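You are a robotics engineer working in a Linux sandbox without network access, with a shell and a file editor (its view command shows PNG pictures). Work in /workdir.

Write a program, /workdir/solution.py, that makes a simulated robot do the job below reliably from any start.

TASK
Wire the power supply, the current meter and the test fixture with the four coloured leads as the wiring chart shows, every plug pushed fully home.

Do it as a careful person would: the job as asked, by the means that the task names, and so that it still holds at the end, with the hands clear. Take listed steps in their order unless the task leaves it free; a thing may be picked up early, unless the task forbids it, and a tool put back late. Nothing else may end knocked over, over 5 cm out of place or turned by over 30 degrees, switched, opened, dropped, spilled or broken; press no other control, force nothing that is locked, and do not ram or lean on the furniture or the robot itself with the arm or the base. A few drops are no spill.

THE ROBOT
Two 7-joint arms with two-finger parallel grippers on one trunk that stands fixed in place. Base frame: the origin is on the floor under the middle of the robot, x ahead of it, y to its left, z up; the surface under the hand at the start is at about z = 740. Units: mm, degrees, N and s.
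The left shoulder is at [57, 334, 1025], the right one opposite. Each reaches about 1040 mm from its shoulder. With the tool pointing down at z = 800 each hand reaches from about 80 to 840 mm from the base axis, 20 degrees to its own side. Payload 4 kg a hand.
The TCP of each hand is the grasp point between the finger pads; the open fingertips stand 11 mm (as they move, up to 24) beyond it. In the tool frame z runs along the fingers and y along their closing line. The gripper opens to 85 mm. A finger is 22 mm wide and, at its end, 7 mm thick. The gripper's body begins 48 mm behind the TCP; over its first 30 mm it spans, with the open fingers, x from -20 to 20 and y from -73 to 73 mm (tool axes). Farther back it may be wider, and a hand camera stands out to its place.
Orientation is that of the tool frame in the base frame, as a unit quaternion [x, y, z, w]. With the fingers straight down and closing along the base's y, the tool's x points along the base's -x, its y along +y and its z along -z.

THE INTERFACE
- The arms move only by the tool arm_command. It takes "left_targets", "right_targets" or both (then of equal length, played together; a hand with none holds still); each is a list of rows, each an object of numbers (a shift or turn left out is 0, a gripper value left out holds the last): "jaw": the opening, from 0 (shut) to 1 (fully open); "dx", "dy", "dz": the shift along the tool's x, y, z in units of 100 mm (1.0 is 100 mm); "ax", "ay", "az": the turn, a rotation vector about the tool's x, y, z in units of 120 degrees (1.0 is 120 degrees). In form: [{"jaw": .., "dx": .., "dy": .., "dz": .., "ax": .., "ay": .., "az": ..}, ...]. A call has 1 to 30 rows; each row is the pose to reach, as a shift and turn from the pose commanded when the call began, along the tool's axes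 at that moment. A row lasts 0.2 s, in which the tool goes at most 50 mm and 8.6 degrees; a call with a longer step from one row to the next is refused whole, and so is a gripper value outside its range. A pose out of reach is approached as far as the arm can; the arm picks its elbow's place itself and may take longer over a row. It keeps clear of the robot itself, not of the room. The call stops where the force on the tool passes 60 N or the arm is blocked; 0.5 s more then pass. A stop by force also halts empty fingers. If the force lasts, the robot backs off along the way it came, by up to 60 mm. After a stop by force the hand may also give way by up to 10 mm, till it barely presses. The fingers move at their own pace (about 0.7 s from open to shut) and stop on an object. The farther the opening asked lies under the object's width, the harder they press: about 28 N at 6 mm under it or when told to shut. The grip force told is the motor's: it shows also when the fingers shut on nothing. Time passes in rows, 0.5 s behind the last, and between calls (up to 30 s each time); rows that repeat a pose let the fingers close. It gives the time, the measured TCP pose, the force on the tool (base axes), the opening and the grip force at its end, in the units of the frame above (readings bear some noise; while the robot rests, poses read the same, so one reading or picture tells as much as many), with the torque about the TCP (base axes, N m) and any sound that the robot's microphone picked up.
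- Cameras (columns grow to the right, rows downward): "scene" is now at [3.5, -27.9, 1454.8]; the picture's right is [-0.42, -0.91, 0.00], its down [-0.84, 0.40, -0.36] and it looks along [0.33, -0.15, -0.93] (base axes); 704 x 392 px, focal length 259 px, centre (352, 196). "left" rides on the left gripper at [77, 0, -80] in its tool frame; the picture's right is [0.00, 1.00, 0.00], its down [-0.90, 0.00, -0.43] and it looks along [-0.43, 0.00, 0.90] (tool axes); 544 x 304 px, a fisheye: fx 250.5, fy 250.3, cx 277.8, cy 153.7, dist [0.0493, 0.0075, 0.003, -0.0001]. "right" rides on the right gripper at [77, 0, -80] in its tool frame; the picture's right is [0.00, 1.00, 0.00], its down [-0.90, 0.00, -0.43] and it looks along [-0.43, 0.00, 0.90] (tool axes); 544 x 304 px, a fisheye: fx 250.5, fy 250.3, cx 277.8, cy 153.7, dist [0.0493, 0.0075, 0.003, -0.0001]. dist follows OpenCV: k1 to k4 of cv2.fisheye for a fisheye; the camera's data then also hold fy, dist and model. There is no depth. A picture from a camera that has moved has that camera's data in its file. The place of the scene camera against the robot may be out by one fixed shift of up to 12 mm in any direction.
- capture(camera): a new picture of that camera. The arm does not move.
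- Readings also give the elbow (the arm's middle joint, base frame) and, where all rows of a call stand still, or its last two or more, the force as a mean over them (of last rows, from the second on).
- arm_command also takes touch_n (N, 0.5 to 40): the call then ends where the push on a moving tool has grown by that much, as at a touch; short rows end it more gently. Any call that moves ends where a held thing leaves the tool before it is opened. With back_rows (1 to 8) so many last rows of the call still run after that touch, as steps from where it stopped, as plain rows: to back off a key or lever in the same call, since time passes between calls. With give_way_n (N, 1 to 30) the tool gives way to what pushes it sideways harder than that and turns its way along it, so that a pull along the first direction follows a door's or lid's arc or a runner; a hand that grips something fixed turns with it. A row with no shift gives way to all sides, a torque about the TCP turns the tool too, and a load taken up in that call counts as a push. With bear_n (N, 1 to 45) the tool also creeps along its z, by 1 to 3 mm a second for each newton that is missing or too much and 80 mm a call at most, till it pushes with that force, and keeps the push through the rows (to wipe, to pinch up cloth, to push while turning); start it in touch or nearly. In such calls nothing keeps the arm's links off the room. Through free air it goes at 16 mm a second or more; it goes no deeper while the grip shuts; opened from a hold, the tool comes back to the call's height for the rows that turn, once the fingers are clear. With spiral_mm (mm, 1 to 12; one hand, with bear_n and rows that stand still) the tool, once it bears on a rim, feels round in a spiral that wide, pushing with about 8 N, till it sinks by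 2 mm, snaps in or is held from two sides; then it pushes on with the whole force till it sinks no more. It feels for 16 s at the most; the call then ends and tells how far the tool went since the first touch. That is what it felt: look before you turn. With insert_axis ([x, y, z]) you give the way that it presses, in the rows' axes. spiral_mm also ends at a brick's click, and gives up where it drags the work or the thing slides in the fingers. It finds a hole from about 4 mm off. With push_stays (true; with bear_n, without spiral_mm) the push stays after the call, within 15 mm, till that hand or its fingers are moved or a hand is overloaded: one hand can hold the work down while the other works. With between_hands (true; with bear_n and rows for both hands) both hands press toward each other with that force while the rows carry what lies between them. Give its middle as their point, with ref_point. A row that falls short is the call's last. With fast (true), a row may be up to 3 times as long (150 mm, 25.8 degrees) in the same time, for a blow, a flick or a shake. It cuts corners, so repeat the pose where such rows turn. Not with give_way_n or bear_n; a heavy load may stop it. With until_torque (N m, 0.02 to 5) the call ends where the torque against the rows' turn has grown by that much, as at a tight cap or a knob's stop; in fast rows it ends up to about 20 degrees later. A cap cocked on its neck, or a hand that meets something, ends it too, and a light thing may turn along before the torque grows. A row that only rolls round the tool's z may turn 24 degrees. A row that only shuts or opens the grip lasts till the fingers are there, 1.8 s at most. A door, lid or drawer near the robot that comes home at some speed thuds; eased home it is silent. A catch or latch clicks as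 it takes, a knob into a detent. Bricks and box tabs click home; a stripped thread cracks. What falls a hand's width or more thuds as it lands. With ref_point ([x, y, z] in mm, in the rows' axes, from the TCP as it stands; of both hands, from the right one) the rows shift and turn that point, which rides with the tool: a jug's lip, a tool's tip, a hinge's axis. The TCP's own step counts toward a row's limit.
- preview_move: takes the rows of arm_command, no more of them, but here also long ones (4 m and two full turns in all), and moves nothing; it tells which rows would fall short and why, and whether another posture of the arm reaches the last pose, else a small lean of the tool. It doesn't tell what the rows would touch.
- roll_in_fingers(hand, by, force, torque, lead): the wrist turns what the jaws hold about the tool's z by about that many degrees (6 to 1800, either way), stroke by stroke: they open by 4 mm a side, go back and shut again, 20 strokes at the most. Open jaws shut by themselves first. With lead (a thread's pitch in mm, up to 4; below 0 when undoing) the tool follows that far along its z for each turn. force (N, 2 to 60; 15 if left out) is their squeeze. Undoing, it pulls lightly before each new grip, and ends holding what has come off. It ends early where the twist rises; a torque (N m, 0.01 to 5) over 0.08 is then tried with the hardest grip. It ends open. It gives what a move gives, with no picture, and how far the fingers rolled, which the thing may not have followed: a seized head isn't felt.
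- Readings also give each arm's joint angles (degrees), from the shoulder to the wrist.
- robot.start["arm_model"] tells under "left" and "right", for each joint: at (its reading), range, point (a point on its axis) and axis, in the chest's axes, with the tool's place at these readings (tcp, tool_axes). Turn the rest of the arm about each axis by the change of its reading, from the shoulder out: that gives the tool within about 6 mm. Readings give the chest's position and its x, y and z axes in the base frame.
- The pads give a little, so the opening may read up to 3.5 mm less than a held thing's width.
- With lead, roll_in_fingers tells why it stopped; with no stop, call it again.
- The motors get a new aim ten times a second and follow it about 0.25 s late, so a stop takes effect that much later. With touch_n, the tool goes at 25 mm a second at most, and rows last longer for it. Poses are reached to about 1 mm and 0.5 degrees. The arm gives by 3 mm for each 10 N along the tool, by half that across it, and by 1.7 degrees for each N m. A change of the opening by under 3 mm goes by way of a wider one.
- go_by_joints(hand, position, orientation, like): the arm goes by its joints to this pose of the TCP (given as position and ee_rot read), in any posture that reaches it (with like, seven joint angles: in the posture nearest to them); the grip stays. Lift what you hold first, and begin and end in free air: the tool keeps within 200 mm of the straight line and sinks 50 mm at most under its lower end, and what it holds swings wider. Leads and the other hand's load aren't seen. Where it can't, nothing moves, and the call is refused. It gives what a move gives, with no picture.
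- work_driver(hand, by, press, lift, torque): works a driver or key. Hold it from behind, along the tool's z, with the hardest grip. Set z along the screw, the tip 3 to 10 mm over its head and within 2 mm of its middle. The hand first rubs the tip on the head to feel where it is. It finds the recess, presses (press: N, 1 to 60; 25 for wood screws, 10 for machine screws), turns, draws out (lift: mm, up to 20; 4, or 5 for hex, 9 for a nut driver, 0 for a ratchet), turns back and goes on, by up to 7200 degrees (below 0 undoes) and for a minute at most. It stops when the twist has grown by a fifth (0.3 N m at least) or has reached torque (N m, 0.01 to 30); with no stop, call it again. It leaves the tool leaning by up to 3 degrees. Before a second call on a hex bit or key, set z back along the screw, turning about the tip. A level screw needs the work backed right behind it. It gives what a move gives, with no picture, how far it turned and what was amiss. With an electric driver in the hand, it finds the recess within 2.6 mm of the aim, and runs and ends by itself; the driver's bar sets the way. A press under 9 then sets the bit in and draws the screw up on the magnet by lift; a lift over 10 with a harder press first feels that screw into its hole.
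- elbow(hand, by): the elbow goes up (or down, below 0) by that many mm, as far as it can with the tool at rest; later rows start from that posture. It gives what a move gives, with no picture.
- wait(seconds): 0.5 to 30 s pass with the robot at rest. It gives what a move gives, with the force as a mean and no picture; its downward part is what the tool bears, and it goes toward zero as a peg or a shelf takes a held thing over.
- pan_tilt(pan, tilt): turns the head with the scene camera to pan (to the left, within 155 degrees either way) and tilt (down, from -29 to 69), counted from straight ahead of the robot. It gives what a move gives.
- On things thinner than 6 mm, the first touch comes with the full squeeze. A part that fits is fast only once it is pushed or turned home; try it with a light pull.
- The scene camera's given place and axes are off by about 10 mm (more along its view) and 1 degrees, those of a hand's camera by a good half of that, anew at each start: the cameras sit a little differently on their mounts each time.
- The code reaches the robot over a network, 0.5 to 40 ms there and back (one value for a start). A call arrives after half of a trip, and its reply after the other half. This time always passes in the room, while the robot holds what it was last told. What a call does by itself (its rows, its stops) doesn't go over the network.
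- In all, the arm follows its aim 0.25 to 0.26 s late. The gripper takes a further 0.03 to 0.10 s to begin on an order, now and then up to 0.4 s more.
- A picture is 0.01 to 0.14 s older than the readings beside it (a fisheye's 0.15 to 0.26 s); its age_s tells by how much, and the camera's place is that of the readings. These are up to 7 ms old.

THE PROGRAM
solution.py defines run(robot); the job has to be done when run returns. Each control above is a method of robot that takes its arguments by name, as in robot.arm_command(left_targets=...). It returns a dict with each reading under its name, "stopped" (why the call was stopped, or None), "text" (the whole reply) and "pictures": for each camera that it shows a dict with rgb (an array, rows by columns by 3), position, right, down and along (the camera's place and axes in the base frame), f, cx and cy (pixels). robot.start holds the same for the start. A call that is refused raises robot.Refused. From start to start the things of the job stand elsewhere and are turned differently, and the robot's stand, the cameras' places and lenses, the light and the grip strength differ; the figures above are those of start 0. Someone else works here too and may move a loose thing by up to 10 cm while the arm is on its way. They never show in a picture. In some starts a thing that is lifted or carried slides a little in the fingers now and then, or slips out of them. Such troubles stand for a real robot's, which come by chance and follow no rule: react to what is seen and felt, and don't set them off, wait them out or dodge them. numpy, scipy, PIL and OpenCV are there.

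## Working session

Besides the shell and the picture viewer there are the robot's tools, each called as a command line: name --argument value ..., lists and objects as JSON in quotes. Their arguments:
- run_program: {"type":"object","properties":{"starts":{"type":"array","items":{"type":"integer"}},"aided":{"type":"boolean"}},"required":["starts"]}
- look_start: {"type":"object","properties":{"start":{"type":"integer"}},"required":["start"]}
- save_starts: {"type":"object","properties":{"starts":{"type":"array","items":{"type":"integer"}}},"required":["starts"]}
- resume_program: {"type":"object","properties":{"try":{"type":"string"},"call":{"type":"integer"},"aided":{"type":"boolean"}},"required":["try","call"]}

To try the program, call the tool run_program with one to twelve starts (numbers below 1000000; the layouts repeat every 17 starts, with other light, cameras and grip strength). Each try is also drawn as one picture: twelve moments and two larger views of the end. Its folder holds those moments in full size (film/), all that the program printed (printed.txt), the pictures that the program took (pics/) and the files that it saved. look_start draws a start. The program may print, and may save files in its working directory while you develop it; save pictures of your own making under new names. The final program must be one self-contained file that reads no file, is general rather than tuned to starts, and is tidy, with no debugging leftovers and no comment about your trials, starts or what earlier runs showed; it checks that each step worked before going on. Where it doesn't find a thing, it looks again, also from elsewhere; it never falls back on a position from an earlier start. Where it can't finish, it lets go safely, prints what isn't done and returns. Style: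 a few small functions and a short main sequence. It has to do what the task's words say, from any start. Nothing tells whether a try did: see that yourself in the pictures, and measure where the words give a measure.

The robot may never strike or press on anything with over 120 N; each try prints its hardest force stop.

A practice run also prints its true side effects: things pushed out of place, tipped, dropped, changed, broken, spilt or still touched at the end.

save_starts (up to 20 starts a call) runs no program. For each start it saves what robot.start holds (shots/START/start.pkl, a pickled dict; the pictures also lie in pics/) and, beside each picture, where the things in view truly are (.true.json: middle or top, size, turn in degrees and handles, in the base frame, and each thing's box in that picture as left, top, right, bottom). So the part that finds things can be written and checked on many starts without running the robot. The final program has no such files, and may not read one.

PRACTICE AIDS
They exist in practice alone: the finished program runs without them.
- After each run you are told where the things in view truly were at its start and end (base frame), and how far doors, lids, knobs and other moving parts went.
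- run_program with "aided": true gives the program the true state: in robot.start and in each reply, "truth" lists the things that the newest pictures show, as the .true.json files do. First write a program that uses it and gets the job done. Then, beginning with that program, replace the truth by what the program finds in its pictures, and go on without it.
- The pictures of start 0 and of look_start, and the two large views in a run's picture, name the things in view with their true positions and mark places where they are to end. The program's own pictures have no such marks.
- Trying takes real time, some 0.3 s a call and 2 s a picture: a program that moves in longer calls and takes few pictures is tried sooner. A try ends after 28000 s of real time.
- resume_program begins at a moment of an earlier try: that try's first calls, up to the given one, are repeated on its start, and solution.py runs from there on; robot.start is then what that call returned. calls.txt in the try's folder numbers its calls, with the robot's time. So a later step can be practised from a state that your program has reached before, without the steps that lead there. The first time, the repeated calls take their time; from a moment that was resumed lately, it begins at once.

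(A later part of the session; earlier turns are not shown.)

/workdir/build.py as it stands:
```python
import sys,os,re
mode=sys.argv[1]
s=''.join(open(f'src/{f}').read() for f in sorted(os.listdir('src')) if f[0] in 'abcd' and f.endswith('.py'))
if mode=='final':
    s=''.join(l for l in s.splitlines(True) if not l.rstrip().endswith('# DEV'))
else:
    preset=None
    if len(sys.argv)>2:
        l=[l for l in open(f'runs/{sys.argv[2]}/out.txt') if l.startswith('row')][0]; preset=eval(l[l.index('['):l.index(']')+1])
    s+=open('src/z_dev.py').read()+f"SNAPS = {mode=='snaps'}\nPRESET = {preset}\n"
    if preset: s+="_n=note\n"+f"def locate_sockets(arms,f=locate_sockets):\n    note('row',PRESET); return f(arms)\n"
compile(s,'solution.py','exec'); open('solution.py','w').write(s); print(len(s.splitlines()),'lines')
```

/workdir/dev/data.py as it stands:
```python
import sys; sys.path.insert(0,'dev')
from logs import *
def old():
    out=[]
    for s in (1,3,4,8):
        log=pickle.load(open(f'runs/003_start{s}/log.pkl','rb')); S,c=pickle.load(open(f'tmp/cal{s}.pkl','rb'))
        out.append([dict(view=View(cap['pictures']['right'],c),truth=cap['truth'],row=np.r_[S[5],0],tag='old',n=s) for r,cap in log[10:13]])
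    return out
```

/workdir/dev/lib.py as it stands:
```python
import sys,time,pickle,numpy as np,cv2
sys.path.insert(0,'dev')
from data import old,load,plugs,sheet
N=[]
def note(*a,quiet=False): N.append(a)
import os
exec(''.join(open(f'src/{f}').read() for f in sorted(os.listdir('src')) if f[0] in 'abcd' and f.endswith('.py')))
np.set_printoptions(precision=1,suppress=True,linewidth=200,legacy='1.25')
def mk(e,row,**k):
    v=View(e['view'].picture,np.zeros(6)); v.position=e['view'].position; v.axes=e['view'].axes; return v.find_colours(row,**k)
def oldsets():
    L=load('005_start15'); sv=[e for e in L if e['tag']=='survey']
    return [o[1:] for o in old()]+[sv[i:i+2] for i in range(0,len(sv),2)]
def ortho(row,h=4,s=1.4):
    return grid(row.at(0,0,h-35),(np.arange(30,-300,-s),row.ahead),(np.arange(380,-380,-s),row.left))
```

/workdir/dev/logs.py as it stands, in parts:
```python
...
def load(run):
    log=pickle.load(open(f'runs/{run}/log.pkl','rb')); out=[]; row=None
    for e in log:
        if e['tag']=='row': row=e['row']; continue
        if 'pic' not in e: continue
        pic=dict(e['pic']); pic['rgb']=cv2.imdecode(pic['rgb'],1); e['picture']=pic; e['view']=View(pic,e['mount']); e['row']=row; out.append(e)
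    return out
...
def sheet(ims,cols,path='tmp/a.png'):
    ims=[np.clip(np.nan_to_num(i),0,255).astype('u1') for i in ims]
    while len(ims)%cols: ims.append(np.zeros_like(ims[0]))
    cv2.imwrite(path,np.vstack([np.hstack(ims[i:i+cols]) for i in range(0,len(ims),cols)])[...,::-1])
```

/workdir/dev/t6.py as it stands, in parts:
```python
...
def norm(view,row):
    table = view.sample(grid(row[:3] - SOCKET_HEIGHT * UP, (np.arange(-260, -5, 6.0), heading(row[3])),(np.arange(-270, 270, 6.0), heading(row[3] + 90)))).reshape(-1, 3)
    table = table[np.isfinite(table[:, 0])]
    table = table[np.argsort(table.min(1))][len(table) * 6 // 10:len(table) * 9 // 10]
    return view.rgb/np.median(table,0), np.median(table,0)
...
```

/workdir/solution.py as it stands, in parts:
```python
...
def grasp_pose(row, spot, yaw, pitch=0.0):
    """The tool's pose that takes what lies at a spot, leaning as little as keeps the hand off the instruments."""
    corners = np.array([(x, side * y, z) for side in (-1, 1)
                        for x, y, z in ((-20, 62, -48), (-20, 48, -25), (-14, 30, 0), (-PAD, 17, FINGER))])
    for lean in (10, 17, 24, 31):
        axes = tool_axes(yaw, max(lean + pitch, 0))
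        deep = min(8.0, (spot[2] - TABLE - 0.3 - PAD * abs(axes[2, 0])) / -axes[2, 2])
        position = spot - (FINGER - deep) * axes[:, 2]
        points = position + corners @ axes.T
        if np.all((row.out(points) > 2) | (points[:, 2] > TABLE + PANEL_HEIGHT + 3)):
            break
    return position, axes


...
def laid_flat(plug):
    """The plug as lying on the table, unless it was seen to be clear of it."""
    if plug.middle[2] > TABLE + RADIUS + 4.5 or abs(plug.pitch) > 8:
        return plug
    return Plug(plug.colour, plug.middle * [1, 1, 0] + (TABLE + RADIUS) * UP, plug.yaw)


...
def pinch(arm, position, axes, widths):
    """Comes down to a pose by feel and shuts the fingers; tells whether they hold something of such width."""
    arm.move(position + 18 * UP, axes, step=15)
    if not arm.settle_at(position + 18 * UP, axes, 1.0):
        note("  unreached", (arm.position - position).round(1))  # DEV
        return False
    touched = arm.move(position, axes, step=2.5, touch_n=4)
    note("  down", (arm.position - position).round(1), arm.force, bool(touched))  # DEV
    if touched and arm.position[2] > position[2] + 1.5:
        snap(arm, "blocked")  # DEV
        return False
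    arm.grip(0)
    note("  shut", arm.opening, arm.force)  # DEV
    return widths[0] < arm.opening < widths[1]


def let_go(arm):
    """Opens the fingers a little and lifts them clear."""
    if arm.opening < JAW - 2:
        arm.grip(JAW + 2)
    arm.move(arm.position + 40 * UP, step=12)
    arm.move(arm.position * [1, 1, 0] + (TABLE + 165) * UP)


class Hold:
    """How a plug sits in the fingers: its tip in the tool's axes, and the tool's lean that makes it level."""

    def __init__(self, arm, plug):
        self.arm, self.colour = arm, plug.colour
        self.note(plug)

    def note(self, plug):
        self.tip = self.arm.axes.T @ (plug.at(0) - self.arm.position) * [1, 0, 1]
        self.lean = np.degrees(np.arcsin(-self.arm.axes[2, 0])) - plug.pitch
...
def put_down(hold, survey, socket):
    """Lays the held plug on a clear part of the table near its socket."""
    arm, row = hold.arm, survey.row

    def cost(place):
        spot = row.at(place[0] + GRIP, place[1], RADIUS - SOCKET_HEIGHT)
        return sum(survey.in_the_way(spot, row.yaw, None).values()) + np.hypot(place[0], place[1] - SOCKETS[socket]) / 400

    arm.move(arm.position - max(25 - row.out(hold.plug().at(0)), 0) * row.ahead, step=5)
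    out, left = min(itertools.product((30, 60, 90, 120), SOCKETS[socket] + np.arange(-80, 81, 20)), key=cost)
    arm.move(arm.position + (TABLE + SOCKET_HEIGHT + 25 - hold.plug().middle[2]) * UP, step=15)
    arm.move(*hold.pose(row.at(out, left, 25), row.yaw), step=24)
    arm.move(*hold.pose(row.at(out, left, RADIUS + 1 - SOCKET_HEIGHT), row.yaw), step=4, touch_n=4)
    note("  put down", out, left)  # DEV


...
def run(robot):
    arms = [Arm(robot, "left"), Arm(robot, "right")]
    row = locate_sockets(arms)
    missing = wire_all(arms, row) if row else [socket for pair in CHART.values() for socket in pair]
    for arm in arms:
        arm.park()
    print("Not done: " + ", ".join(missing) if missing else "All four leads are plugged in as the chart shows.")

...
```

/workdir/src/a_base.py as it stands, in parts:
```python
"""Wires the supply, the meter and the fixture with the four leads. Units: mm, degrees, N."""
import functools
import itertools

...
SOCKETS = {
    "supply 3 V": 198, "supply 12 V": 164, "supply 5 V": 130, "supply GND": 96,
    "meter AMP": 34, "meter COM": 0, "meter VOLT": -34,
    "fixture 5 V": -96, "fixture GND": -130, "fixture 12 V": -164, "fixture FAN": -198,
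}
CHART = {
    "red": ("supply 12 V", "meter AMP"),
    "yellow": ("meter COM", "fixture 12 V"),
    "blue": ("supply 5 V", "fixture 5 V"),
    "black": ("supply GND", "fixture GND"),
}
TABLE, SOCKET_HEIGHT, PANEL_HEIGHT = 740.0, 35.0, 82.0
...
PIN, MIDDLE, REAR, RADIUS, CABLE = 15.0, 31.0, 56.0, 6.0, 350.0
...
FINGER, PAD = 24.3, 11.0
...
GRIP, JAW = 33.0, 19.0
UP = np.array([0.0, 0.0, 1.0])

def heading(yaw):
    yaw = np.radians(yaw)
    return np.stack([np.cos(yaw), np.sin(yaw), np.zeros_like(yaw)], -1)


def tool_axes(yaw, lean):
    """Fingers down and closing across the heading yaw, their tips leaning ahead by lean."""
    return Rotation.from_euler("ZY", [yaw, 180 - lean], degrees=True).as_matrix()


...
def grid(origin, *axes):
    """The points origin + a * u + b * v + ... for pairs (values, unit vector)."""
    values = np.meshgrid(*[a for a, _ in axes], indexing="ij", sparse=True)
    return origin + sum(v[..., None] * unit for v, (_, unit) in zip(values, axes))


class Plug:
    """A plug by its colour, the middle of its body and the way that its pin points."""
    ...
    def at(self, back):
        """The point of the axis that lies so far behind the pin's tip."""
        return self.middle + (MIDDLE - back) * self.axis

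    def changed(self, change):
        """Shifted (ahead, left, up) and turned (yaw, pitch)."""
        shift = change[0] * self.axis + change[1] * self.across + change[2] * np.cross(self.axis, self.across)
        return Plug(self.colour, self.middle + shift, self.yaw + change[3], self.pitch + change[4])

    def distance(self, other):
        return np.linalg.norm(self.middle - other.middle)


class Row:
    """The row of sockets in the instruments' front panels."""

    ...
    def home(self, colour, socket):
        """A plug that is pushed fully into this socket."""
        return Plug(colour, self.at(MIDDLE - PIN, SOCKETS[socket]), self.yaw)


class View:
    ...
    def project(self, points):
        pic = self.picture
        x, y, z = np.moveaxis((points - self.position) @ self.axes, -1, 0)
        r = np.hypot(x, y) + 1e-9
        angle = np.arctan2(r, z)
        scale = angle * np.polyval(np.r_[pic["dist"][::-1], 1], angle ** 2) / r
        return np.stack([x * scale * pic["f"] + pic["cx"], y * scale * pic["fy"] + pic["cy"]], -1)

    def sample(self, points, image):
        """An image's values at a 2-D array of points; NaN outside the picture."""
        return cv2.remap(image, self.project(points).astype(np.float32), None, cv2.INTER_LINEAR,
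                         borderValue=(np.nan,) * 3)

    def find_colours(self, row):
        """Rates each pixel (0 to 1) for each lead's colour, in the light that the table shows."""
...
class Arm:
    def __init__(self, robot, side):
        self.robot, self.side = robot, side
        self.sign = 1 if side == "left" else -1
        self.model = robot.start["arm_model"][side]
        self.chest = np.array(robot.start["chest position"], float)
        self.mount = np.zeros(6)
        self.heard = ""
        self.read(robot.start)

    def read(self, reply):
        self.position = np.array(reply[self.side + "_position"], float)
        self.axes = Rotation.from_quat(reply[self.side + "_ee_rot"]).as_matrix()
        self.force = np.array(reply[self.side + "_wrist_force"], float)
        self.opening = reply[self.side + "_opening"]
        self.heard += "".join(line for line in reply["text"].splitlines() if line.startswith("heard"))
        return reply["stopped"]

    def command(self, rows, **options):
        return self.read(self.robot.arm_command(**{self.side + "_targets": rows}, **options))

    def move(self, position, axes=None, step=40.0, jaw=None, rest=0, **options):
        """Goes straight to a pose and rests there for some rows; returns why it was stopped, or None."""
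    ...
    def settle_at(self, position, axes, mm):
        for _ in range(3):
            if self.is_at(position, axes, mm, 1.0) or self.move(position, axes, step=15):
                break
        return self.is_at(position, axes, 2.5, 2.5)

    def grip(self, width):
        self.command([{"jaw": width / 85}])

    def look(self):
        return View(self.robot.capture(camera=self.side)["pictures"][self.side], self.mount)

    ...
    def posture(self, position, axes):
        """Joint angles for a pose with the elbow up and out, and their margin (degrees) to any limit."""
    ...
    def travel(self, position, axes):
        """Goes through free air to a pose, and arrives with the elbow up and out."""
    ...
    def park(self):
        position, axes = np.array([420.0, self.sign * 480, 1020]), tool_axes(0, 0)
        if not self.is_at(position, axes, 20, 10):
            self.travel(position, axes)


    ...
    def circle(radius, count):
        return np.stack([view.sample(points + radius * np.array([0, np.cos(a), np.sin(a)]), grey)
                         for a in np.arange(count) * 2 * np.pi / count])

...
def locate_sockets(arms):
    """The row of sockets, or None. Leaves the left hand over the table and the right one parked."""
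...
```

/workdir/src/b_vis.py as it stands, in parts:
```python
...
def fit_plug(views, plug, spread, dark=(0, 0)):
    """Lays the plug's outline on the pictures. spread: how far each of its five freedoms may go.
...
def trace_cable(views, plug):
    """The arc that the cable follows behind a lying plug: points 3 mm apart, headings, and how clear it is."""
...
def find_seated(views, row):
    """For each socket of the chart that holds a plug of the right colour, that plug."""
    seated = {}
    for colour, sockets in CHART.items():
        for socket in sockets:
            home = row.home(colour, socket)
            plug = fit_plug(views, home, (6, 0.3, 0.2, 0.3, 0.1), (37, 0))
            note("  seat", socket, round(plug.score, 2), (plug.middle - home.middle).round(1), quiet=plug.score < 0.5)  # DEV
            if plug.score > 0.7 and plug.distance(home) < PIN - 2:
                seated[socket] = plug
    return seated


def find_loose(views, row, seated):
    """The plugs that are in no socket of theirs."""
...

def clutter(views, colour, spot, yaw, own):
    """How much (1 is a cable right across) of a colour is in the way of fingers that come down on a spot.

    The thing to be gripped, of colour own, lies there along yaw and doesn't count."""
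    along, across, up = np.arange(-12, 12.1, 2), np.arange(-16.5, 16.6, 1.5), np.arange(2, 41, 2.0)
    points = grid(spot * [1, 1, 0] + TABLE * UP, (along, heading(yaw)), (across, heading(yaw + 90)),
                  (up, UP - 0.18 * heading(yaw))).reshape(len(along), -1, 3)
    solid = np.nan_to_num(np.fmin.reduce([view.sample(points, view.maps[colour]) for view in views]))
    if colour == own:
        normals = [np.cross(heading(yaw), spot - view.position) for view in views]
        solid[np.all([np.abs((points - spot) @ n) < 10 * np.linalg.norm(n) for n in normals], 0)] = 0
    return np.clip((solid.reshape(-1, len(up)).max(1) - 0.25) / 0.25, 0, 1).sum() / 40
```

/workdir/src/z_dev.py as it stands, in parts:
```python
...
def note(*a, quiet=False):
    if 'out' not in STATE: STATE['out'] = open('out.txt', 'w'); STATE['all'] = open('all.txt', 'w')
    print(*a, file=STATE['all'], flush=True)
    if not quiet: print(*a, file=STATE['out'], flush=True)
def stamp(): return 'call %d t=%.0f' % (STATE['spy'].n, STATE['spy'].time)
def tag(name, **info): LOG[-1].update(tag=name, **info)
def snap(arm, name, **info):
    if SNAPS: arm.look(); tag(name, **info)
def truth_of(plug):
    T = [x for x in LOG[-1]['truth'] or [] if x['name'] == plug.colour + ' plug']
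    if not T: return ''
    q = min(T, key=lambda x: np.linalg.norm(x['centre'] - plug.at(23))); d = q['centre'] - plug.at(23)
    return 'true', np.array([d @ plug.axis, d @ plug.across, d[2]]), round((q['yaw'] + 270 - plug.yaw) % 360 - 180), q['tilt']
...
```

```bash
cd /workdir; python3 - <<'E'
s=open('src/a_base.py').read()
s=s.replace('import functools\n','import copy\nimport functools\n')
s=s.replace('''        return self


class Arm''','''        return self

    def without(self, colour, *lines):
        """This view with lines (points, width) rubbed out of one colour's map."""
        view = copy.copy(self)
        view.maps = {**self.maps, colour: self.maps[colour].copy()}
        for points, width in lines:
            pixels = width * self.picture["f"] / np.linalg.norm(points[0] - self.position)
            cv2.polylines(view.maps[colour], [np.int32(8 * self.project(points))], False, 0, int(pixels) + 1, shift=3)
        return view


class Arm''')
s=s.replace('''        self.heard += "".join(line for line in reply["text"].splitlines() if line.startswith("heard"))''',
'''        self.snapped |= any(line.startswith("heard") and "snap" in line for line in reply["text"].splitlines())''').replace('self.heard = ""','self.snapped = False')
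open('src/a_base.py','w').write(s)
s=open('src/b_vis.py').read()
a=s.index('def clutter(')
s=s[:a]+'''def clutter(views, spot, yaw, jaw=JAW):
    """For each colour, how much of it (1 is a cable right across) is in the way of fingers coming down on a spot."""
    along, across, up = np.arange(-12, 12.1, 2), np.linspace(-1, 1, 21) * (jaw / 2 + 7), np.arange(2, 41, 2.0)
    points = grid(spot * [1, 1, 0] + TABLE * UP, (along, heading(yaw)), (across, heading(yaw + 90)),
                  (up, UP - 0.18 * heading(yaw))).reshape(-1, len(up), 3)
    seen = [view.sample(points, cv2.merge([view.maps[colour] for colour in CHART])) for view in views]
    solid = np.nan_to_num(np.fmin.reduce(seen)).max(1)
    return np.clip((solid - 0.35) / 0.25, 0, 1).sum(0) / 35

'''
s=s.replace("(37, 0))","(39, 0))")
open('src/b_vis.py','w').write(s)
s=open('src/a_base.py').read().replace("borderValue=(np.nan,) * 3","borderValue=(np.nan,) * 4"); open('src/a_base.py','w').write(s)
E
cat > src/c_plan.py <<'E'

class Survey:
    """What two pictures from above show: the plugs in their sockets, the loose ones, and what covers these."""

    def __init__(self, arm, row, shift=(0, 0)):
        self.row, self.views = row, []
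        places = [row.at(85 + shift[0], left + shift[1], 240) for left in (125, -125)]
        for place in sorted(places, key=lambda place: np.linalg.norm(place - arm.position)):
            place[1] = arm.sign * max(arm.sign * place[1], -120)
            arm.move(place, tool_axes(row.yaw, -8), step=45, jaw=85, rest=2)
            self.views.append(arm.look().find_colours(row))
            tag("survey")  # DEV
        self.read()

    def read(self):
        self.seated = find_seated(self.views, self.row)
        self.loose = find_loose(self.views, self.row, self.seated)
        self.count = len(self.seated) + len(self.loose)
        self.covers = {plug: clutter(self.without(plug), plug.at(GRIP), plug.yaw) for plug in self.loose}

    def without(self, plug):
        """The views with a plug and the first stretch of its cable rubbed out."""
        body, cable = plug.at(np.array([[PIN + 4], [REAR - 9]])), trace_cable(self.views, plug)[0]
        return [view.without(plug.colour, (body, 17), (np.vstack([body, cable]), 9)) for view in self.views]

    def shallow(self, gaps):
        """The sockets whose plug isn't known to be home, or stands farther out than it did then.

        gaps: for each plug that went home, how far out it looked; None, if it wasn't seen since, is filled in."""
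        now = {socket: self.row.out(plug.at(PIN)) for socket, plug in self.seated.items()}
        growth = {socket: gap - gaps[socket] for socket, gap in now.items() if gaps.get(socket) is not None}
        usual = np.median(list(growth.values()) + [0] * (len(growth) < 3))
        gaps.update({socket: gap - usual for socket, gap in now.items() if gaps.get(socket, 0) is None})
        note("  gaps", {SOCKETS[s]: round(g, 1) for s, g in now.items()}, quiet=True)  # DEV
        return [socket for socket in now if socket not in gaps or now[socket] - usual - gaps[socket] > 1.8]


def lead_path(a, b):
    """Roughly where a lead lies whose plugs are at a and b."""
    t = np.linspace(0, 1, 60)[:, None]
    for reach in np.arange(40, 400, 15):
        path = ((1 - t) ** 3 * a.at(REAR) + 3 * (1 - t) ** 2 * t * a.at(REAR + reach)
                + 3 * (1 - t) * t ** 2 * b.at(REAR + reach) + t ** 3 * b.at(REAR))
        if np.linalg.norm(np.diff(path, axis=0), axis=1).sum() > CABLE:
            break
    return np.vstack([a.at(MIDDLE), path, b.at(MIDDLE)])


def failures_at(spot, troubles):
    return sum(np.linalg.norm((spot - trouble)[:2]) < 14 for trouble in troubles)


def plan_order(survey, troubles):
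    """The plug and socket to go on with, such that the cables come to cover as few loose plugs as possible."""
    row, loose = survey.row, survey.loose
    options = [(k, socket) for k, plug in enumerate(loose) for socket in CHART[plug.colour]
               if socket not in survey.seated]
    note("  loose", [(p.colour, round(p.score, 2), (p.middle - row.at(0, 0, -35)).round().astype(int).tolist(), round(p.yaw), round(p.pitch), {c: round(float(v), 2) for c, v in zip(CHART, survey.covers[p]) if v > 0.05}) for p in loose])  # DEV

    @functools.lru_cache(None)
    def risks(colour, made):
        """For each loose plug, the chance that this lead covers it after these of its plugs' moves."""
        ends = [plug for plug in survey.seated.values() if plug.colour == colour]
        ends += [row.home(colour, dict(made)[k]) if k in dict(made) else plug
                 for k, plug in enumerate(loose) if plug.colour == colour]
        if not made or len(ends) < 2:
            return [np.clip(4 * survey.covers[plug][list(CHART).index(colour)] - 0.3, 0, 1.2) for plug in loose]
        path = lead_path(*ends)[:, :2]
        gaps = [np.linalg.norm(path - plug.at(GRIP)[:2], axis=1).min() for plug in loose]
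        return [1 / (1 + np.exp((gap - 24) / 9)) for gap in gaps]

    @functools.lru_cache(None)
    def best(made):
        covers = np.sum([risks(c, frozenset(m for m in made if loose[m[0]].colour == c)) for c in CHART], 0)
        choices = []
        for k, socket in options:
            if all(k != j and socket != other for j, other in made):
                way = loose[k].distance(row.home(None, socket)) / 300
                cost = 10 * covers[k] + way ** 2 + (0 if made else 3 * failures_at(loose[k].middle, troubles))
                choices.append((cost + 0.97 * best(made | {(k, socket)})[0], k, socket))
        return min(choices, default=(0.0, None, None))

    cost, k, socket = best(frozenset())
    note("  plan", round(cost, 1), k, socket)  # DEV
    return (None, None) if k is None else (loose[k], socket)


def plan_drag(survey, plug, troubles):
    """Where and at which heading to pinch a covered plug's cable, and the shift that draws the plug clear."""
    row, views = survey.row, survey.without(plug)
    points, yaws, _ = trace_cable(survey.views, plug)

    def pinch_cost(k):
        return (clutter(views, points[k], yaws[k], 18).sum() + 0.012 * k + 0.5 * failures_at(points[k], troubles)
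                + max(50 - row.out(points[k]), 0) / 20)

    def shift_cost(shift):
        spot, length = plug.at(GRIP) + shift, np.linalg.norm(shift)
        astray = max(55 - row.out(spot), row.out(spot) - 190, row.out(points[k] + shift) - 270,
                     abs((spot - row.middle) @ row.left) - 235, 0)
        slack = 1 + shift @ heading(yaws[k]) / length
        return (clutter(views, spot, plug.yaw).sum() + 0.4 * clutter(views, spot, plug.yaw, 45).sum()
                + 0.3 * sum(clutter(views, points[k] + part * shift, yaws[k], 4).sum() for part in (0.4, 0.7, 1))
                + failures_at(spot, troubles) + length / 400 + slack * (0.08 + 0.012 * k) + astray / 20)

    k = min(range(2, len(points) - 2, 2), key=pinch_cost)
    shift = min((length * heading(yaws[k] + 180 + angle) for length in (30, 50, 70, 95)
                 for angle in range(-120, 121, 20)), key=shift_cost)
    note("  drag", k, round(pinch_cost(k), 2), shift.round(), round(shift_cost(shift), 2))  # DEV
    return points[k], yaws[k], shift

E
cat > src/d_act.py <<'E'

def grasp_pose(row, spot, yaw, pitch=0.0):
    """The tool's pose that takes what lies at a spot, leaning as little as keeps the hand off the instruments."""
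    corners = np.array([(x, side * y, z) for side in (-1, 1)
                        for x, y, z in ((-20, 62, -48), (-20, 48, -25), (-14, 30, 0), (-PAD, 17, FINGER))])
    for lean in (10, 17, 24, 31):
        axes = tool_axes(yaw, max(lean + pitch, 0))
        deep = min(8.0, (spot[2] - TABLE - 0.3 - PAD * abs(axes[2, :1] @ [1])) / -axes[2, 2])
        position = spot - (FINGER - deep) * axes[:, 2]
        points = position + corners @ axes.T
        if np.all((row.out(points) > 2) | (points[:, 2] > TABLE + PANEL_HEIGHT + 3)):
            break
    return position, axes


def laid_flat(plug):
    """The plug as lying on the table, unless it was seen to be clear of it."""
    if plug.middle[2] > TABLE + RADIUS + 4.5 or abs(plug.pitch) > 8:
        return plug
    return Plug(plug.colour, plug.middle * [1, 1, 0] + (TABLE + RADIUS) * UP, plug.yaw)


def come_over(arm, position, axes, jaw):
    arm.travel(position * [1, 1, 0] + (TABLE + 180) * UP, axes)
    arm.move(position + 55 * UP, axes, step=25, jaw=jaw, rest=2)


def pinch(arm, position, axes, widths):
    """Comes down to a pose by feel and shuts the fingers; tells whether they hold something of such width."""
    arm.move(position + 28 * UP, axes, step=15)
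    if not arm.settle_at(position + 28 * UP, axes, 1.0):
        note("  unreached", (arm.position - position).round(1))  # DEV
        return False
    touched = arm.move(position, axes, step=3, touch_n=3.5)
    note("  down", (arm.position - position).round(1), arm.force, bool(touched))  # DEV
    if touched and arm.position[2] > position[2] + 1.5:
        snap(arm, "blocked")  # DEV
        return False
    arm.grip(0)
    note("  shut", arm.opening, arm.force)  # DEV
    return widths[0] < arm.opening < widths[1]


def let_go(arm, jaw=JAW + 2):
    """Opens the fingers a little and lifts them clear."""
    if arm.opening < jaw - 4:
        arm.grip(jaw)
    arm.move(arm.position + 40 * UP, step=12)
    arm.move(arm.position * [1, 1, 0] + (TABLE + 165) * UP)


class Hold:
    """How a plug sits in the fingers: its tip in the tool's axes, and the tool's lean that makes it level."""

    def __init__(self, arm, plug):
        self.arm, self.colour = arm, plug.colour
        self.tip = arm.axes.T @ (plug.at(0) - arm.position) * [1, 0, 1]
        self.lean = np.degrees(np.arcsin(-arm.axes[2, 0])) - plug.pitch

    def plug(self):
        ahead = self.arm.axes @ tool_axes(0, self.lean)[0]
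        middle = self.arm.position + self.arm.axes @ self.tip - MIDDLE * ahead
        return Plug(self.colour, middle, np.degrees(np.arctan2(ahead[1], ahead[0])), np.degrees(np.arcsin(ahead[2])))

    def pose(self, tip, yaw):
        axes = tool_axes(yaw, self.lean)
        return tip - axes @ self.tip, axes

    def carry(self, tip, yaw):
        """Lifts the plug over the other cables and takes it to a place; tells whether it is still held."""
        arm = self.arm
        stopped = arm.move(arm.position + (tip - self.plug().at(0))[2] * UP, step=15)
        stopped = stopped or arm.move(*self.pose(tip, yaw), step=24, rest=2)
        return not stopped and arm.opening > 9.5

    def check(self, row):
        """Looks how far the plug has slid in the fingers; tells whether it can still be plugged in."""
        view, meant = self.arm.look().find_colours(row), self.plug()
        seen = max((fit_plug([view], meant.changed([slide, 0, 0, 0, 0]), (5, 2, 0.01, 2, 10), (49, 4.5))
                    for slide in (0, -9, 9)), key=lambda plug: plug.score)
        slid, tipped = (seen.middle - meant.middle) @ meant.axis + 0.7, seen.pitch - 3
        tag("held", colour=self.colour, plug=meant.__dict__)  # DEV
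        note("  held", round(seen.score, 2), round(slid, 1), round(tipped), self.arm.opening, truth_of(meant))  # DEV
        if seen.score < 0.7:
            return True
        self.tip += slid * self.arm.axes.T @ meant.axis
        return -4.5 < slid < 8 and abs(tipped) < 10


def push_home(hold, row):
    """Pushes the held plug in till it snaps home or sinks no more; tells whether it is in that deep."""
    arm = hold.arm
    for force in (18, 26):
        arm.command([{}] * 2, bear_n=force, spiral_mm=5, insert_axis=(arm.axes.T @ row.ahead).tolist())
        depth = -row.out(hold.plug().at(0))
        note("  pushed", force, round(depth, 1), "snap" if arm.snapped else "", arm.opening)  # DEV
        if arm.snapped or abs(depth - PIN) > 3:
            return arm.snapped
    return True


def insert(hold, row, socket):
    """Takes the held plug to its socket and plugs it in; tells whether it is home."""
    arm = hold.arm

    def tip(out, up):
        return row.at(out, SOCKETS[socket], up + 1.0)

    if not hold.carry(tip(55, 25), row.yaw) or not hold.check(row):
        return False
    if arm.move(*hold.pose(tip(8, 22), row.yaw), step=20) or arm.move(*hold.pose(tip(8, 0), row.yaw), step=10):
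        return False
    if not arm.settle_at(*hold.pose(tip(8, 0), row.yaw), 0.5) or arm.opening < 9.5:
        return False
    snap(arm, "front", colour=hold.colour, plug=hold.plug().__dict__)  # DEV
    arm.snapped = False
    touched = arm.move(*hold.pose(tip(-5, 0), row.yaw), step=1.3, touch_n=5)
    note("  entered", round(-row.out(hold.plug().at(0)), 1), arm.force, bool(touched))  # DEV
    return arm.opening > 9.5 and push_home(hold, row)


def put_down(hold, survey, views, socket):
    """Lays the held plug on a clear part of the table near its socket."""
    arm, row = hold.arm, survey.row

    def cost(place):
        spot = row.at(place[0] + GRIP, place[1], RADIUS - SOCKET_HEIGHT)
        return clutter(views, spot, row.yaw, 30).sum() + np.hypot(place[0], place[1] - SOCKETS[socket]) / 400

    arm.move(arm.position - max(25 - row.out(hold.plug().at(0)), 0) * row.ahead, step=5)
    out, left = min(itertools.product((35, 60, 90, 120), SOCKETS[socket] + np.arange(-60, 61, 20)), key=cost)
    if hold.carry(row.at(out, left, 25), row.yaw):
        arm.move(*hold.pose(row.at(out, left, RADIUS + 0.5 - SOCKET_HEIGHT), row.yaw), step=4, touch_n=4)
    note("  put down", out, left)  # DEV


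class Wiring:
    """The job's state: the arm at work, the places where a grasp went wrong, and the plugs that went home."""

    def __init__(self, arms, row):
        self.arms, self.arm, self.row = arms, arms[0], row
        self.troubles, self.gaps = [], {}
        self.shifts = itertools.cycle(((70, 40), (0, -50), (70, -40), (0, 50)))

    def survey(self):
        """Looks over the table, and again from elsewhere if a plug isn't found."""
        survey = Survey(self.arm, self.row)
        if survey.count < 8:
            note("  missing", len(survey.seated), len(survey.loose))  # DEV
            survey = max(survey, Survey(self.arm, self.row, next(self.shifts)), key=lambda s: s.count)
        return survey

    def choose_arm(self, *poses):
        """Puts the arm to work that reaches all these poses best; tells whether one does."""
        margins = {arm: min(arm.posture(*pose)[1] for pose in poses) for arm in self.arms}
        best = max(margins, key=margins.get)
        note("  margins", np.round(list(margins.values())))  # DEV
        if margins[best] > 0 and margins[self.arm] < min(22, margins[best] - 8):
            self.arm.park()
            self.arm = best
        return margins[best] > 0

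    def plug_in(self, survey, plug, socket):
        """Takes a loose plug and pushes it home in a socket; tells whether that worked."""
        row, meant = self.row, laid_flat(plug)
        pose = grasp_pose(row, meant.at(GRIP), meant.yaw, meant.pitch)
        if not self.choose_arm(pose, grasp_pose(row, row.home(None, socket).at(GRIP), row.yaw)):
            return False
        arm, done = self.arm, False
        come_over(arm, *pose, JAW)
        seen = fit_plug([arm.look().find_colours(row)], meant, (8, 8, 0.01, 10, 0.01))
        tag("hover", colour=plug.colour, plug=seen.__dict__)  # DEV
        note("  hover", round(seen.score, 2), (seen.middle - meant.middle).round(1), round(seen.yaw - meant.yaw))  # DEV
        if seen.score > 0.7 and seen.distance(meant) < 10:
            if pinch(arm, *grasp_pose(row, seen.at(GRIP), seen.yaw, seen.pitch), (10, 14.5)):
                hold = Hold(arm, seen)
                done = insert(hold, row, socket)
                if not done and arm.opening > 3:
                    snap(arm, "failed", colour=plug.colour)  # DEV
                    put_down(hold, survey, survey.without(plug), socket)
        let_go(arm)
        return done

    def push_again(self, plug):
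        """Takes a plug that stands in its socket and pushes it home; tells whether that worked."""
        pose = grasp_pose(self.row, plug.at(GRIP + 1), self.row.yaw)
        self.choose_arm(pose)
        come_over(self.arm, *pose, JAW)
        self.arm.snapped = False
        done = pinch(self.arm, *pose, (10, 14.5)) and push_home(Hold(self.arm, plug), self.row)
        let_go(self.arm)
        return done

    def draw_clear(self, survey, plug):
        """Draws a plug out from under other cables, or out of an awkward place, by its own cable."""
        spot, yaw, shift = plan_drag(survey, plug, self.troubles)
        self.troubles.append(spot)
        spot[2] -= 1
        for position, axes in (grasp_pose(self.row, spot, yaw), grasp_pose(self.row, spot, yaw + 180)):
            if self.choose_arm((position, axes), (position + shift, axes)):
                come_over(self.arm, position, axes, 14)
                snap(self.arm, "cable")  # DEV
                if pinch(self.arm, position, axes, (1.2, 9)):
                    self.arm.move(position + 0.2 * shift + 5 * UP, step=5)
                    self.arm.move(position + shift + 3 * UP, step=8)
                    snap(self.arm, "dragged")  # DEV
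                let_go(self.arm, 14)
                break

    def step(self):
        """Looks, and does the next thing that is needed; returns the sockets that weren't done at that look."""
        survey = self.survey()
        shallow = survey.shallow(self.gaps)
        empty = [socket for pair in CHART.values() for socket in pair if socket not in survey.seated]
        note("SURVEY", len(survey.seated), shallow, stamp())  # DEV
        plug, socket = plan_order(survey, self.troubles)
        if plug:
            self.gaps.pop(socket, None)
            covered = survey.covers[plug].sum() > 0.25
            note("TAKE", plug.colour, (plug.middle - self.row.middle).round(), round(plug.yaw), socket)  # DEV
            if covered != (failures_at(plug.middle, self.troubles) % 3 == 2):
                self.draw_clear(survey, plug)
            elif self.plug_in(survey, plug, socket):
                self.gaps[socket] = None
            if socket not in self.gaps:
                note("  FAILED")  # DEV
                self.troubles.append(plug.middle)
        elif shallow:
            self.gaps.pop(shallow[0], None)
            if self.push_again(survey.seated[shallow[0]]):
                self.gaps[shallow[0]] = None
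        return empty + shallow


def run(robot):
    arms = [Arm(robot, "left"), Arm(robot, "right")]
    row = locate_sockets(arms)
    missing = [socket for pair in CHART.values() for socket in pair]
    if row:
        wiring = Wiring(arms, row)
        for _ in range(ROUNDS):
            missing = wiring.step()
            if not missing:
                break
    for arm in arms:
        arm.park()
    print("Not done: " + ", ".join(missing) if missing else "All four leads are plugged in as the chart shows.")
E
sed -i 's/abs(axes\[2, :1\] @ \[1\])/abs(axes[2, 0])/' src/d_act.py
sed -i 's/^UP = np.array/ROUNDS = 30\nUP = np.array/' src/a_base.py
sed -i "s/^SNAPS = .*//" src/z_dev.py
cat >> dev/lib.py <<'E'
def surveys(run):
    L=load(run); sv=[e for e in L if e['tag']=='survey']; return [sv[i:i+2] for i in range(0,len(sv)-1,2)]
def mksurvey(es):
    s=Survey.__new__(Survey); s.row=Row(es[0]['row'][:3],es[0]['row'][3]); s.views=[mk(e,s.row) for e in es]; s.read(); return s
def at(run,n): return min(surveys(run),key=lambda es:abs(es[1]['n']-n))
def draw(s,drag=None):
    row=s.row; P=ortho(row); v=s.views[0]; im=np.ascontiguousarray(np.clip(np.nan_to_num(v.sample(P,v.rgb)),0,255).astype('u1'))
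    px=lambda p:(int(round((380-(p-row.middle)@row.left)/1.4)),int(round((30+row.out(p))/1.4)))
    for p in s.loose:
        cv2.circle(im,px(p.at(0)),2,(0,255,0),-1); cv2.putText(im,'%.2f'%s.covers[p].sum(),px(p.at(70)+12*row.left*-.5),0,.35,(255,255,255) if s.covers[p].sum()<.25 else (255,0,255),1)
    if drag:
        p,(spot,yaw,shift)=drag; cv2.arrowedLine(im,px(spot),px(spot+shift),(0,255,0),1); cv2.line(im,px(p.at(15)+shift),px(p.at(47)+shift),(0,255,255),2)
    return im
E
cat > dev/t9.py <<'E'
exec(open('dev/lib.py').read())
ims=[]
for run,n in (('006_start1',31),('006_start1',109),('006_start1',161),('006_start1',213),('006_start8',31),('006_start8',144),('006_start8',166),('005_start15',172),('005_start15',219),('005_start15',266)):
    t=time.time(); s=mksurvey(at(run,n)); t1=time.time()-t; p=max(s.loose,key=lambda p:s.covers[p].sum()); t=time.time(); d=plan_drag(s,p,[]); print(n,N[-1],'%.1f %.1f'%(t1,time.time()-t))
    ims.append(draw(s,(p,d)))
sheet(ims,2)
E
python3 dev/t9.py
```

```text
31 ('  drag', 6, 0.08, array([ 12., -28.,   0.]), 0.31) 8.1 2.9
109 ('  drag', 2, 1.54, array([-19., -23.,   0.]), 0.13) 7.1 2.0
161 ('  drag', 16, 0.19, array([-55.,  43.,   0.]), 0.19) 6.8 2.1
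213 ('  drag', 16, 0.19, array([-56.,  42.,   0.]), 0.2) 3.0 1.4
31 ('  drag', 2, 0.02, array([-18.,  24.,   0.]), 0.08) 4.0 1.3
144 ('  drag', 12, 0.15, array([-35., -36.,   0.]), 0.18) 4.3 1.4
166 ('  drag', 12, 0.15, array([-35., -35.,   0.]), 0.18) 3.6 1.3
172 ('  drag', 4, 0.05, array([-21.,  21.,   0.]), 0.15) 5.2 1.2
219 ('  drag', 2, 0.02, array([-17.,  25.,   0.]), 0.08) 6.8 1.5
266 ('  drag', 2, 0.02, array([-27., -13.,   0.]), 0.11) 5.0 1.3
```

View /workdir/tmp/a.png

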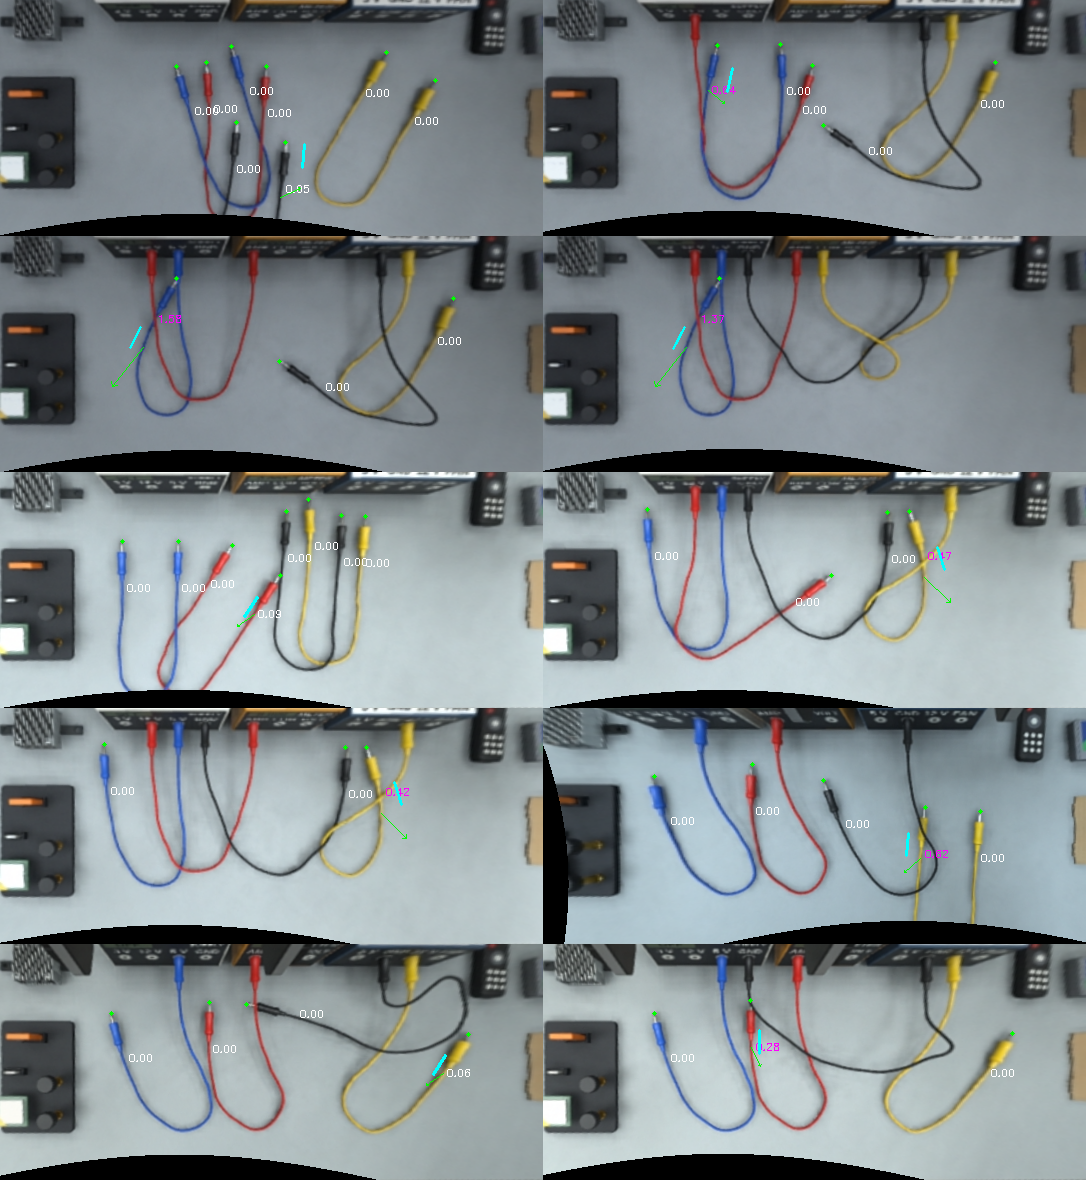

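```bash
cd /workdir; sed -i 's/np.clip(4 \* survey.covers\[plug\]\[list(CHART).index(colour)\] - 0.3, 0, 1.2)/np.clip(6 * survey.covers[plug][list(CHART).index(colour)] - 0.3, 0, 1.2)/' src/c_plan.py; sed -i 's/survey.covers\[plug\].sum() > 0.25/survey.covers[plug].sum() > 0.15/' src/d_act.py; python3 build.py snaps; python3 -m pyflakes solution.py 2>&1 | head
```

```text
884 lines
python3.13: No module named pyflakes
```

run_program --starts '[1,2,5,9]' --aided true

```text
start 1: the program ran to its end; ended at 384 s after 255 calls; force stops 0; side effects: none; picture: runs/007_start1/film.png
truly, at the start (base frame, mm): blue lead middle [419.0, 115.0, 744.0]; blue plug middle [522.0, 191.0, 746.0], turned -74.0 degrees; blue plug middle [550.0, 114.0, 746.0], turned -75.0 degrees; red lead middle [400.0, 116.0, 743.0]; red plug middle [526.0, 154.0, 746.0], turned -86.0 degrees; red plug middle [520.0, 73.0, 746.0], turned -94.0 degrees; black lead middle [308.0, 99.0, 740.0]; black plug middle [443.0, 114.0, 746.0], turned -96.0 degrees; black plug middle [415.0, 45.0, 746.0], turned -96.0 degrees; yellow lead middle [416.0, -58.0, 742.0]; yellow plug middle [542.0, -85.0, 746.0], turned -120.0 degrees; yellow plug middle [504.0, -153.0, 746.0], turned -120.0 degrees; thumb nut middle [444.0, 360.0, 764.0], turned -90.0 degrees; thumb nut middle [398.0, 360.0, 764.0], turned -90.0 degrees; flash module middle [504.0, 390.0, 767.0], turned -90.0 degrees; processor middle [406.0, 414.0, 761.0], turned -90.0 degrees
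truly, at the end (base frame, mm): blue lead middle [494.0, 87.0, 766.0]; blue plug middle [597.0, -33.0, 776.0], turned -90.0 degrees; blue plug middle [597.0, 193.0, 776.0], turned -90.0 degrees; red lead middle [491.0, 125.0, 760.0]; red plug middle [597.0, 227.0, 776.0], turned -90.0 degrees; red plug middle [597.0, 97.0, 776.0], turned -90.0 degrees; black lead middle [492.0, 51.0, 763.0]; black plug middle [597.0, -67.0, 776.0], turned -90.0 degrees; black plug middle [597.0, 159.0, 776.0], turned 91.0 degrees; yellow lead middle [500.0, -21.0, 763.0]; yellow plug middle [597.0, -101.0, 776.0], turned -90.0 degrees; yellow plug middle [597.0, 63.0, 776.0], turned -90.0 degrees; processor middle [406.0, 414.0, 761.0], turned -90.0 degrees; clock cell middle [458.0, 416.0, 758.0], turned -90.0 degrees; thumb nut middle [398.0, 360.0, 764.0], turned -90.0 degrees; thumb nut middle [444.0, 360.0, 764.0], turned -90.0 degrees
truly, parts that move: brown mailer front wall turns from 90 (shut) to 0 (open) degrees: 0 at the start, 0 to 0 on the way, 0 at the end; brown mailer left front ear turns from 90 (shut) to 0 (open) degrees: -0 at the start, -0 to -0 on the way, -0 at the end; brown mailer left outer wall turns from 90 (shut) to 0 (open) degrees: -0 at the start, -0 to -0 on the way, -0 at the end; brown mailer left inner wall turns from 90 (shut) to 0 (open) degrees: 0 at the start, 0 to 0 on the way, 0 at the end; brown mailer left wall top turns from 90 (shut) to 0 (open) degrees: 0 at the start, 0 to 0 on the way, 0 at the end
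All four leads are plugged in as the chart shows.

start 2: the program ran to its end; ended at 336 s after 218 calls; force stops 0; side effects: none; picture: runs/007_start2/film.png
truly, at the start (base frame, mm): blue lead middle [374.0, 174.0, 742.0]; blue plug middle [503.0, 180.0, 746.0], turned -105.0 degrees; blue plug middle [482.0, 105.0, 746.0], turned -105.0 degrees; red lead middle [408.0, 9.0, 742.0]; red plug middle [526.0, 63.0, 746.0], turned -83.0 degrees; red plug middle [536.0, -14.0, 746.0], turned -83.0 degrees; black lead middle [347.0, -38.0, 743.0]; black plug middle [462.0, 20.0, 746.0], turned -81.0 degrees; black plug middle [475.0, -57.0, 746.0], turned -81.0 degrees; yellow lead middle [328.0, -157.0, 742.0]; yellow plug middle [452.0, -121.0, 746.0], turned -92.0 degrees; yellow plug middle [449.0, -199.0, 746.0], turned -92.0 degrees; thumb nut middle [444.0, 260.0, 764.0], turned -90.0 degrees; thumb nut middle [398.0, 260.0, 764.0], turned -90.0 degrees; flash module middle [504.0, 290.0, 767.0], turned -90.0 degrees; processor middle [406.0, 314.0, 761.0], turned -90.0 degrees
truly, at the end (base frame, mm): blue lead middle [498.0, -16.0, 771.0]; blue plug middle [597.0, -133.0, 776.0], turned -90.0 degrees; blue plug middle [597.0, 93.0, 776.0], turned -90.0 degrees; red lead middle [495.0, 44.0, 759.0]; red plug middle [597.0, -3.0, 776.0], turned -90.0 degrees; red plug middle [597.0, 127.0, 776.0], turned -90.0 degrees; black lead middle [493.0, -45.0, 769.0]; black plug middle [597.0, -167.0, 776.0], turned -90.0 degrees; black plug middle [597.0, 59.0, 776.0], turned 90.0 degrees; yellow lead middle [499.0, -119.0, 766.0]; yellow plug middle [597.0, -201.0, 776.0], turned -90.0 degrees; yellow plug middle [597.0, -37.0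, 776.0], turned -90.0 degrees; brown mailer left front ear middle [382.0, -507.0, 741.0], turned to -0.0 degrees (shut 90.0, open 0.0); brown mailer left wall top middle [464.0, -464.0, 741.0], turned to 0.0 degrees (shut 90.0, open 0.0); brown mailer left outer wall middle [464.0, -497.0, 741.0], turned to -0.0 degrees (shut 90.0, open 0.0); brown mailer left inner wall middle [464.0, -432.0, 741.0], turned to 0.0 degrees (shut 90.0, open 0.0)
truly, parts that move: brown mailer left inner wall turns from 90 (shut) to 0 (open) degrees: 0 at the start, 0 to 0 on the way, 0 at the end; brown mailer left front ear turns from 90 (shut) to 0 (open) degrees: -0 at the start, -0 to -0 on the way, -0 at the end; brown mailer left wall top turns from 90 (shut) to 0 (open) degrees: 0 at the start, 0 to 0 on the way, 0 at the end; brown mailer left outer wall turns from 90 (shut) to 0 (open) degrees: -0 at the start, -0 to -0 on the way, -0 at the end
All four leads are plugged in as the chart shows.

start 5: the program ran to its end; ended at 412 s after 247 calls; force stops 0; side effects: none; picture: runs/007_start5/film.png
truly, at the start (base frame, mm): blue lead middle [318.0, 178.0, 742.0]; blue plug middle [440.0, 221.0, 746.0], turned -89.0 degrees; blue plug middle [442.0, 143.0, 746.0], turned -89.0 degrees; red lead middle [265.0, 53.0, 742.0]; red plug middle [387.0, 95.0, 746.0], turned -89.0 degrees; red plug middle [389.0, 17.0, 746.0], turned -88.0 degrees; black lead middle [344.0, -37.0, 742.0]; black plug middle [464.0, 19.0, 746.0], turned -89.0 degrees; black plug middle [466.0, -59.0, 746.0], turned -89.0 degrees; yellow lead middle [289.0, -178.0, 742.0]; yellow plug middle [417.0, -167.0, 746.0], turned -103.0 degrees; yellow plug middle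 [400.0, -243.0, 746.0], turned -103.0 degrees; large heat sink middle [505.0, 335.0, 755.0], turned -90.0 degrees; flash module middle [404.0, 340.0, 767.0], turned -90.0 degrees; thumb nut middle [344.0, 310.0, 764.0], turned -90.0 degrees; remote middle [500.0, -287.0, 748.0], turned -4.0 degrees
truly, at the end (base frame, mm): blue lead middle [401.0, 31.0, 768.0]; blue plug middle [497.0, -83.0, 776.0], turned -90.0 degrees; blue plug middle [497.0, 143.0, 776.0], turned -90.0 degrees; red lead middle [378.0, 112.0, 757.0]; red plug middle [497.0, 177.0, 776.0], turned -90.0 degrees; red plug middle [497.0, 47.0, 776.0], turned -90.0 degrees; black lead middle [389.0, -9.0, 758.0]; black plug middle [497.0, 109.0, 776.0], turned -90.0 degrees; black plug middle [497.0, -117.0, 776.0], turned -90.0 degrees; yellow lead middle [380.0, -68.0, 758.0]; yellow plug middle [497.0, 13.0, 776.0], turned -90.0 degrees; yellow plug middle [497.0, -151.0, 776.0], turned -91.0 degrees; mainboard middle [435.0, 515.0, 762.0], turned -90.0 degrees; brown mailer left back ear middle [446.0, -457.0, 741.0], turned to 0.0 degrees (shut 90.0, open 0.0); brown mailer left outer wall middle [364.0, -447.0, 741.0], turned to -0.0 degrees (shut 90.0, open 0.0); flash module middle [404.0, 340.0, 767.0], turned -90.0 degrees
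truly, parts that move: brown mailer left inner wall turns from 90 (shut) to 0 (open) degrees: 0 at the start, 0 to 0 on the way, 0 at the end; brown mailer left back ear turns from 90 (shut) to 0 (open) degrees: 0 at the start, 0 to 0 on the way, 0 at the end; brown mailer left outer wall turns from 90 (shut) to 0 (open) degrees: -0 at the start, -0 to -0 on the way, -0 at the end; brown mailer left wall top turns from 90 (shut) to 0 (open) degrees: 0 at the start, 0 to 0 on the way, 0 at the end; brown mailer back wall turns from 90 (shut) to 0 (open) degrees: -0 at the start, -0 to -0 on the way, -0 at the end
All four leads are plugged in as the chart shows.

start 9: the program ran to its end; ended at 819 s after 422 calls; force stops 0; side effects: none; picture: runs/007_start9/film.png
truly, at the start (base frame, mm): blue lead middle [281.0, 145.0, 742.0]; blue plug middle [380.0, 226.0, 746.0], turned -66.0 degrees; blue plug middle [412.0, 155.0, 746.0], turned -70.0 degrees; red lead middle [255.0, 121.0, 745.0]; red plug middle [377.0, 175.0, 746.0], turned -83.0 degrees; red plug middle [376.0, 102.0, 746.0], turned -75.0 degrees; black lead middle [323.0, 50.0, 742.0]; black plug middle [454.0, 45.0, 746.0], turned -105.0 degrees; black plug middle [424.0, -27.0, 746.0], turned -111.0 degrees; yellow lead middle [256.0, -151.0, 742.0]; yellow plug middle [340.0, -52.0, 746.0], turned -58.0 degrees; yellow plug middle [381.0, -118.0, 746.0], turned -58.0 degrees; large heat sink middle [505.0, 335.0, 755.0], turned -90.0 degrees; flash module middle [404.0, 340.0, 767.0], turned -90.0 degrees; thumb nut middle [344.0, 310.0, 764.0], turned -90.0 degrees; clock cell middle [358.0, 366.0, 758.0], turned -90.0 degrees
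truly, at the end (base frame, mm): blue lead middle [340.0, 138.0, 750.0]; blue plug middle [378.0, 250.0, 746.0], turned -54.0 degrees; blue plug middle [497.0, 143.0, 776.0], turned -90.0 degrees; red lead middle [393.0, 112.0, 760.0]; red plug middle [497.0, 47.0, 776.0], turned -90.0 degrees; red plug middle [497.0, 177.0, 776.0], turned -90.0 degrees; black lead middle [389.0, -2.0, 759.0]; black plug middle [497.0, 109.0, 776.0], turned -90.0 degrees; black plug middle [497.0, -117.0, 776.0], turned -90.0 degrees; yellow lead middle [256.0, -151.0, 742.0]; yellow plug middle [340.0, -52.0, 746.0], turned -58.0 degrees; yellow plug middle [381.0, -118.0, 746.0], turned -58.0 degrees; mainboard middle [435.0, 515.0, 762.0], turned -90.0 degrees; brown mailer left back ear middle [446.0, -457.0, 741.0], turned to 0.0 degrees (shut 90.0, open 0.0); brown mailer left outer wall middle [364.0, -447.0, 741.0], turned to -0.0 degrees (shut 90.0, open 0.0); flash module middle [404.0, 340.0, 767.0], turned -90.0 degrees
truly, parts that move: brown mailer left back ear turns from 90 (shut) to 0 (open) degrees: 0 at the start, 0 to 0 on the way, 0 at the end; brown mailer left outer wall turns from 90 (shut) to 0 (open) degrees: -0 at the start, -0 to -0 on the way, -0 at the end; brown mailer left wall top turns from 90 (shut) to 0 (open) degrees: 0 at the start, 0 to 0 on the way, 0 at the end; brown mailer back wall turns from 90 (shut) to 0 (open) degrees: -0 at the start, -0 to -0 on the way, -0 at the end; brown mailer left inner wall turns from 90 (shut) to 0 (open) degrees: 0 at the start, 0 to 0 on the way, 0 at the end
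Not done: meter COM, fixture 12 V, fixture 5 V, supply 12 V
```

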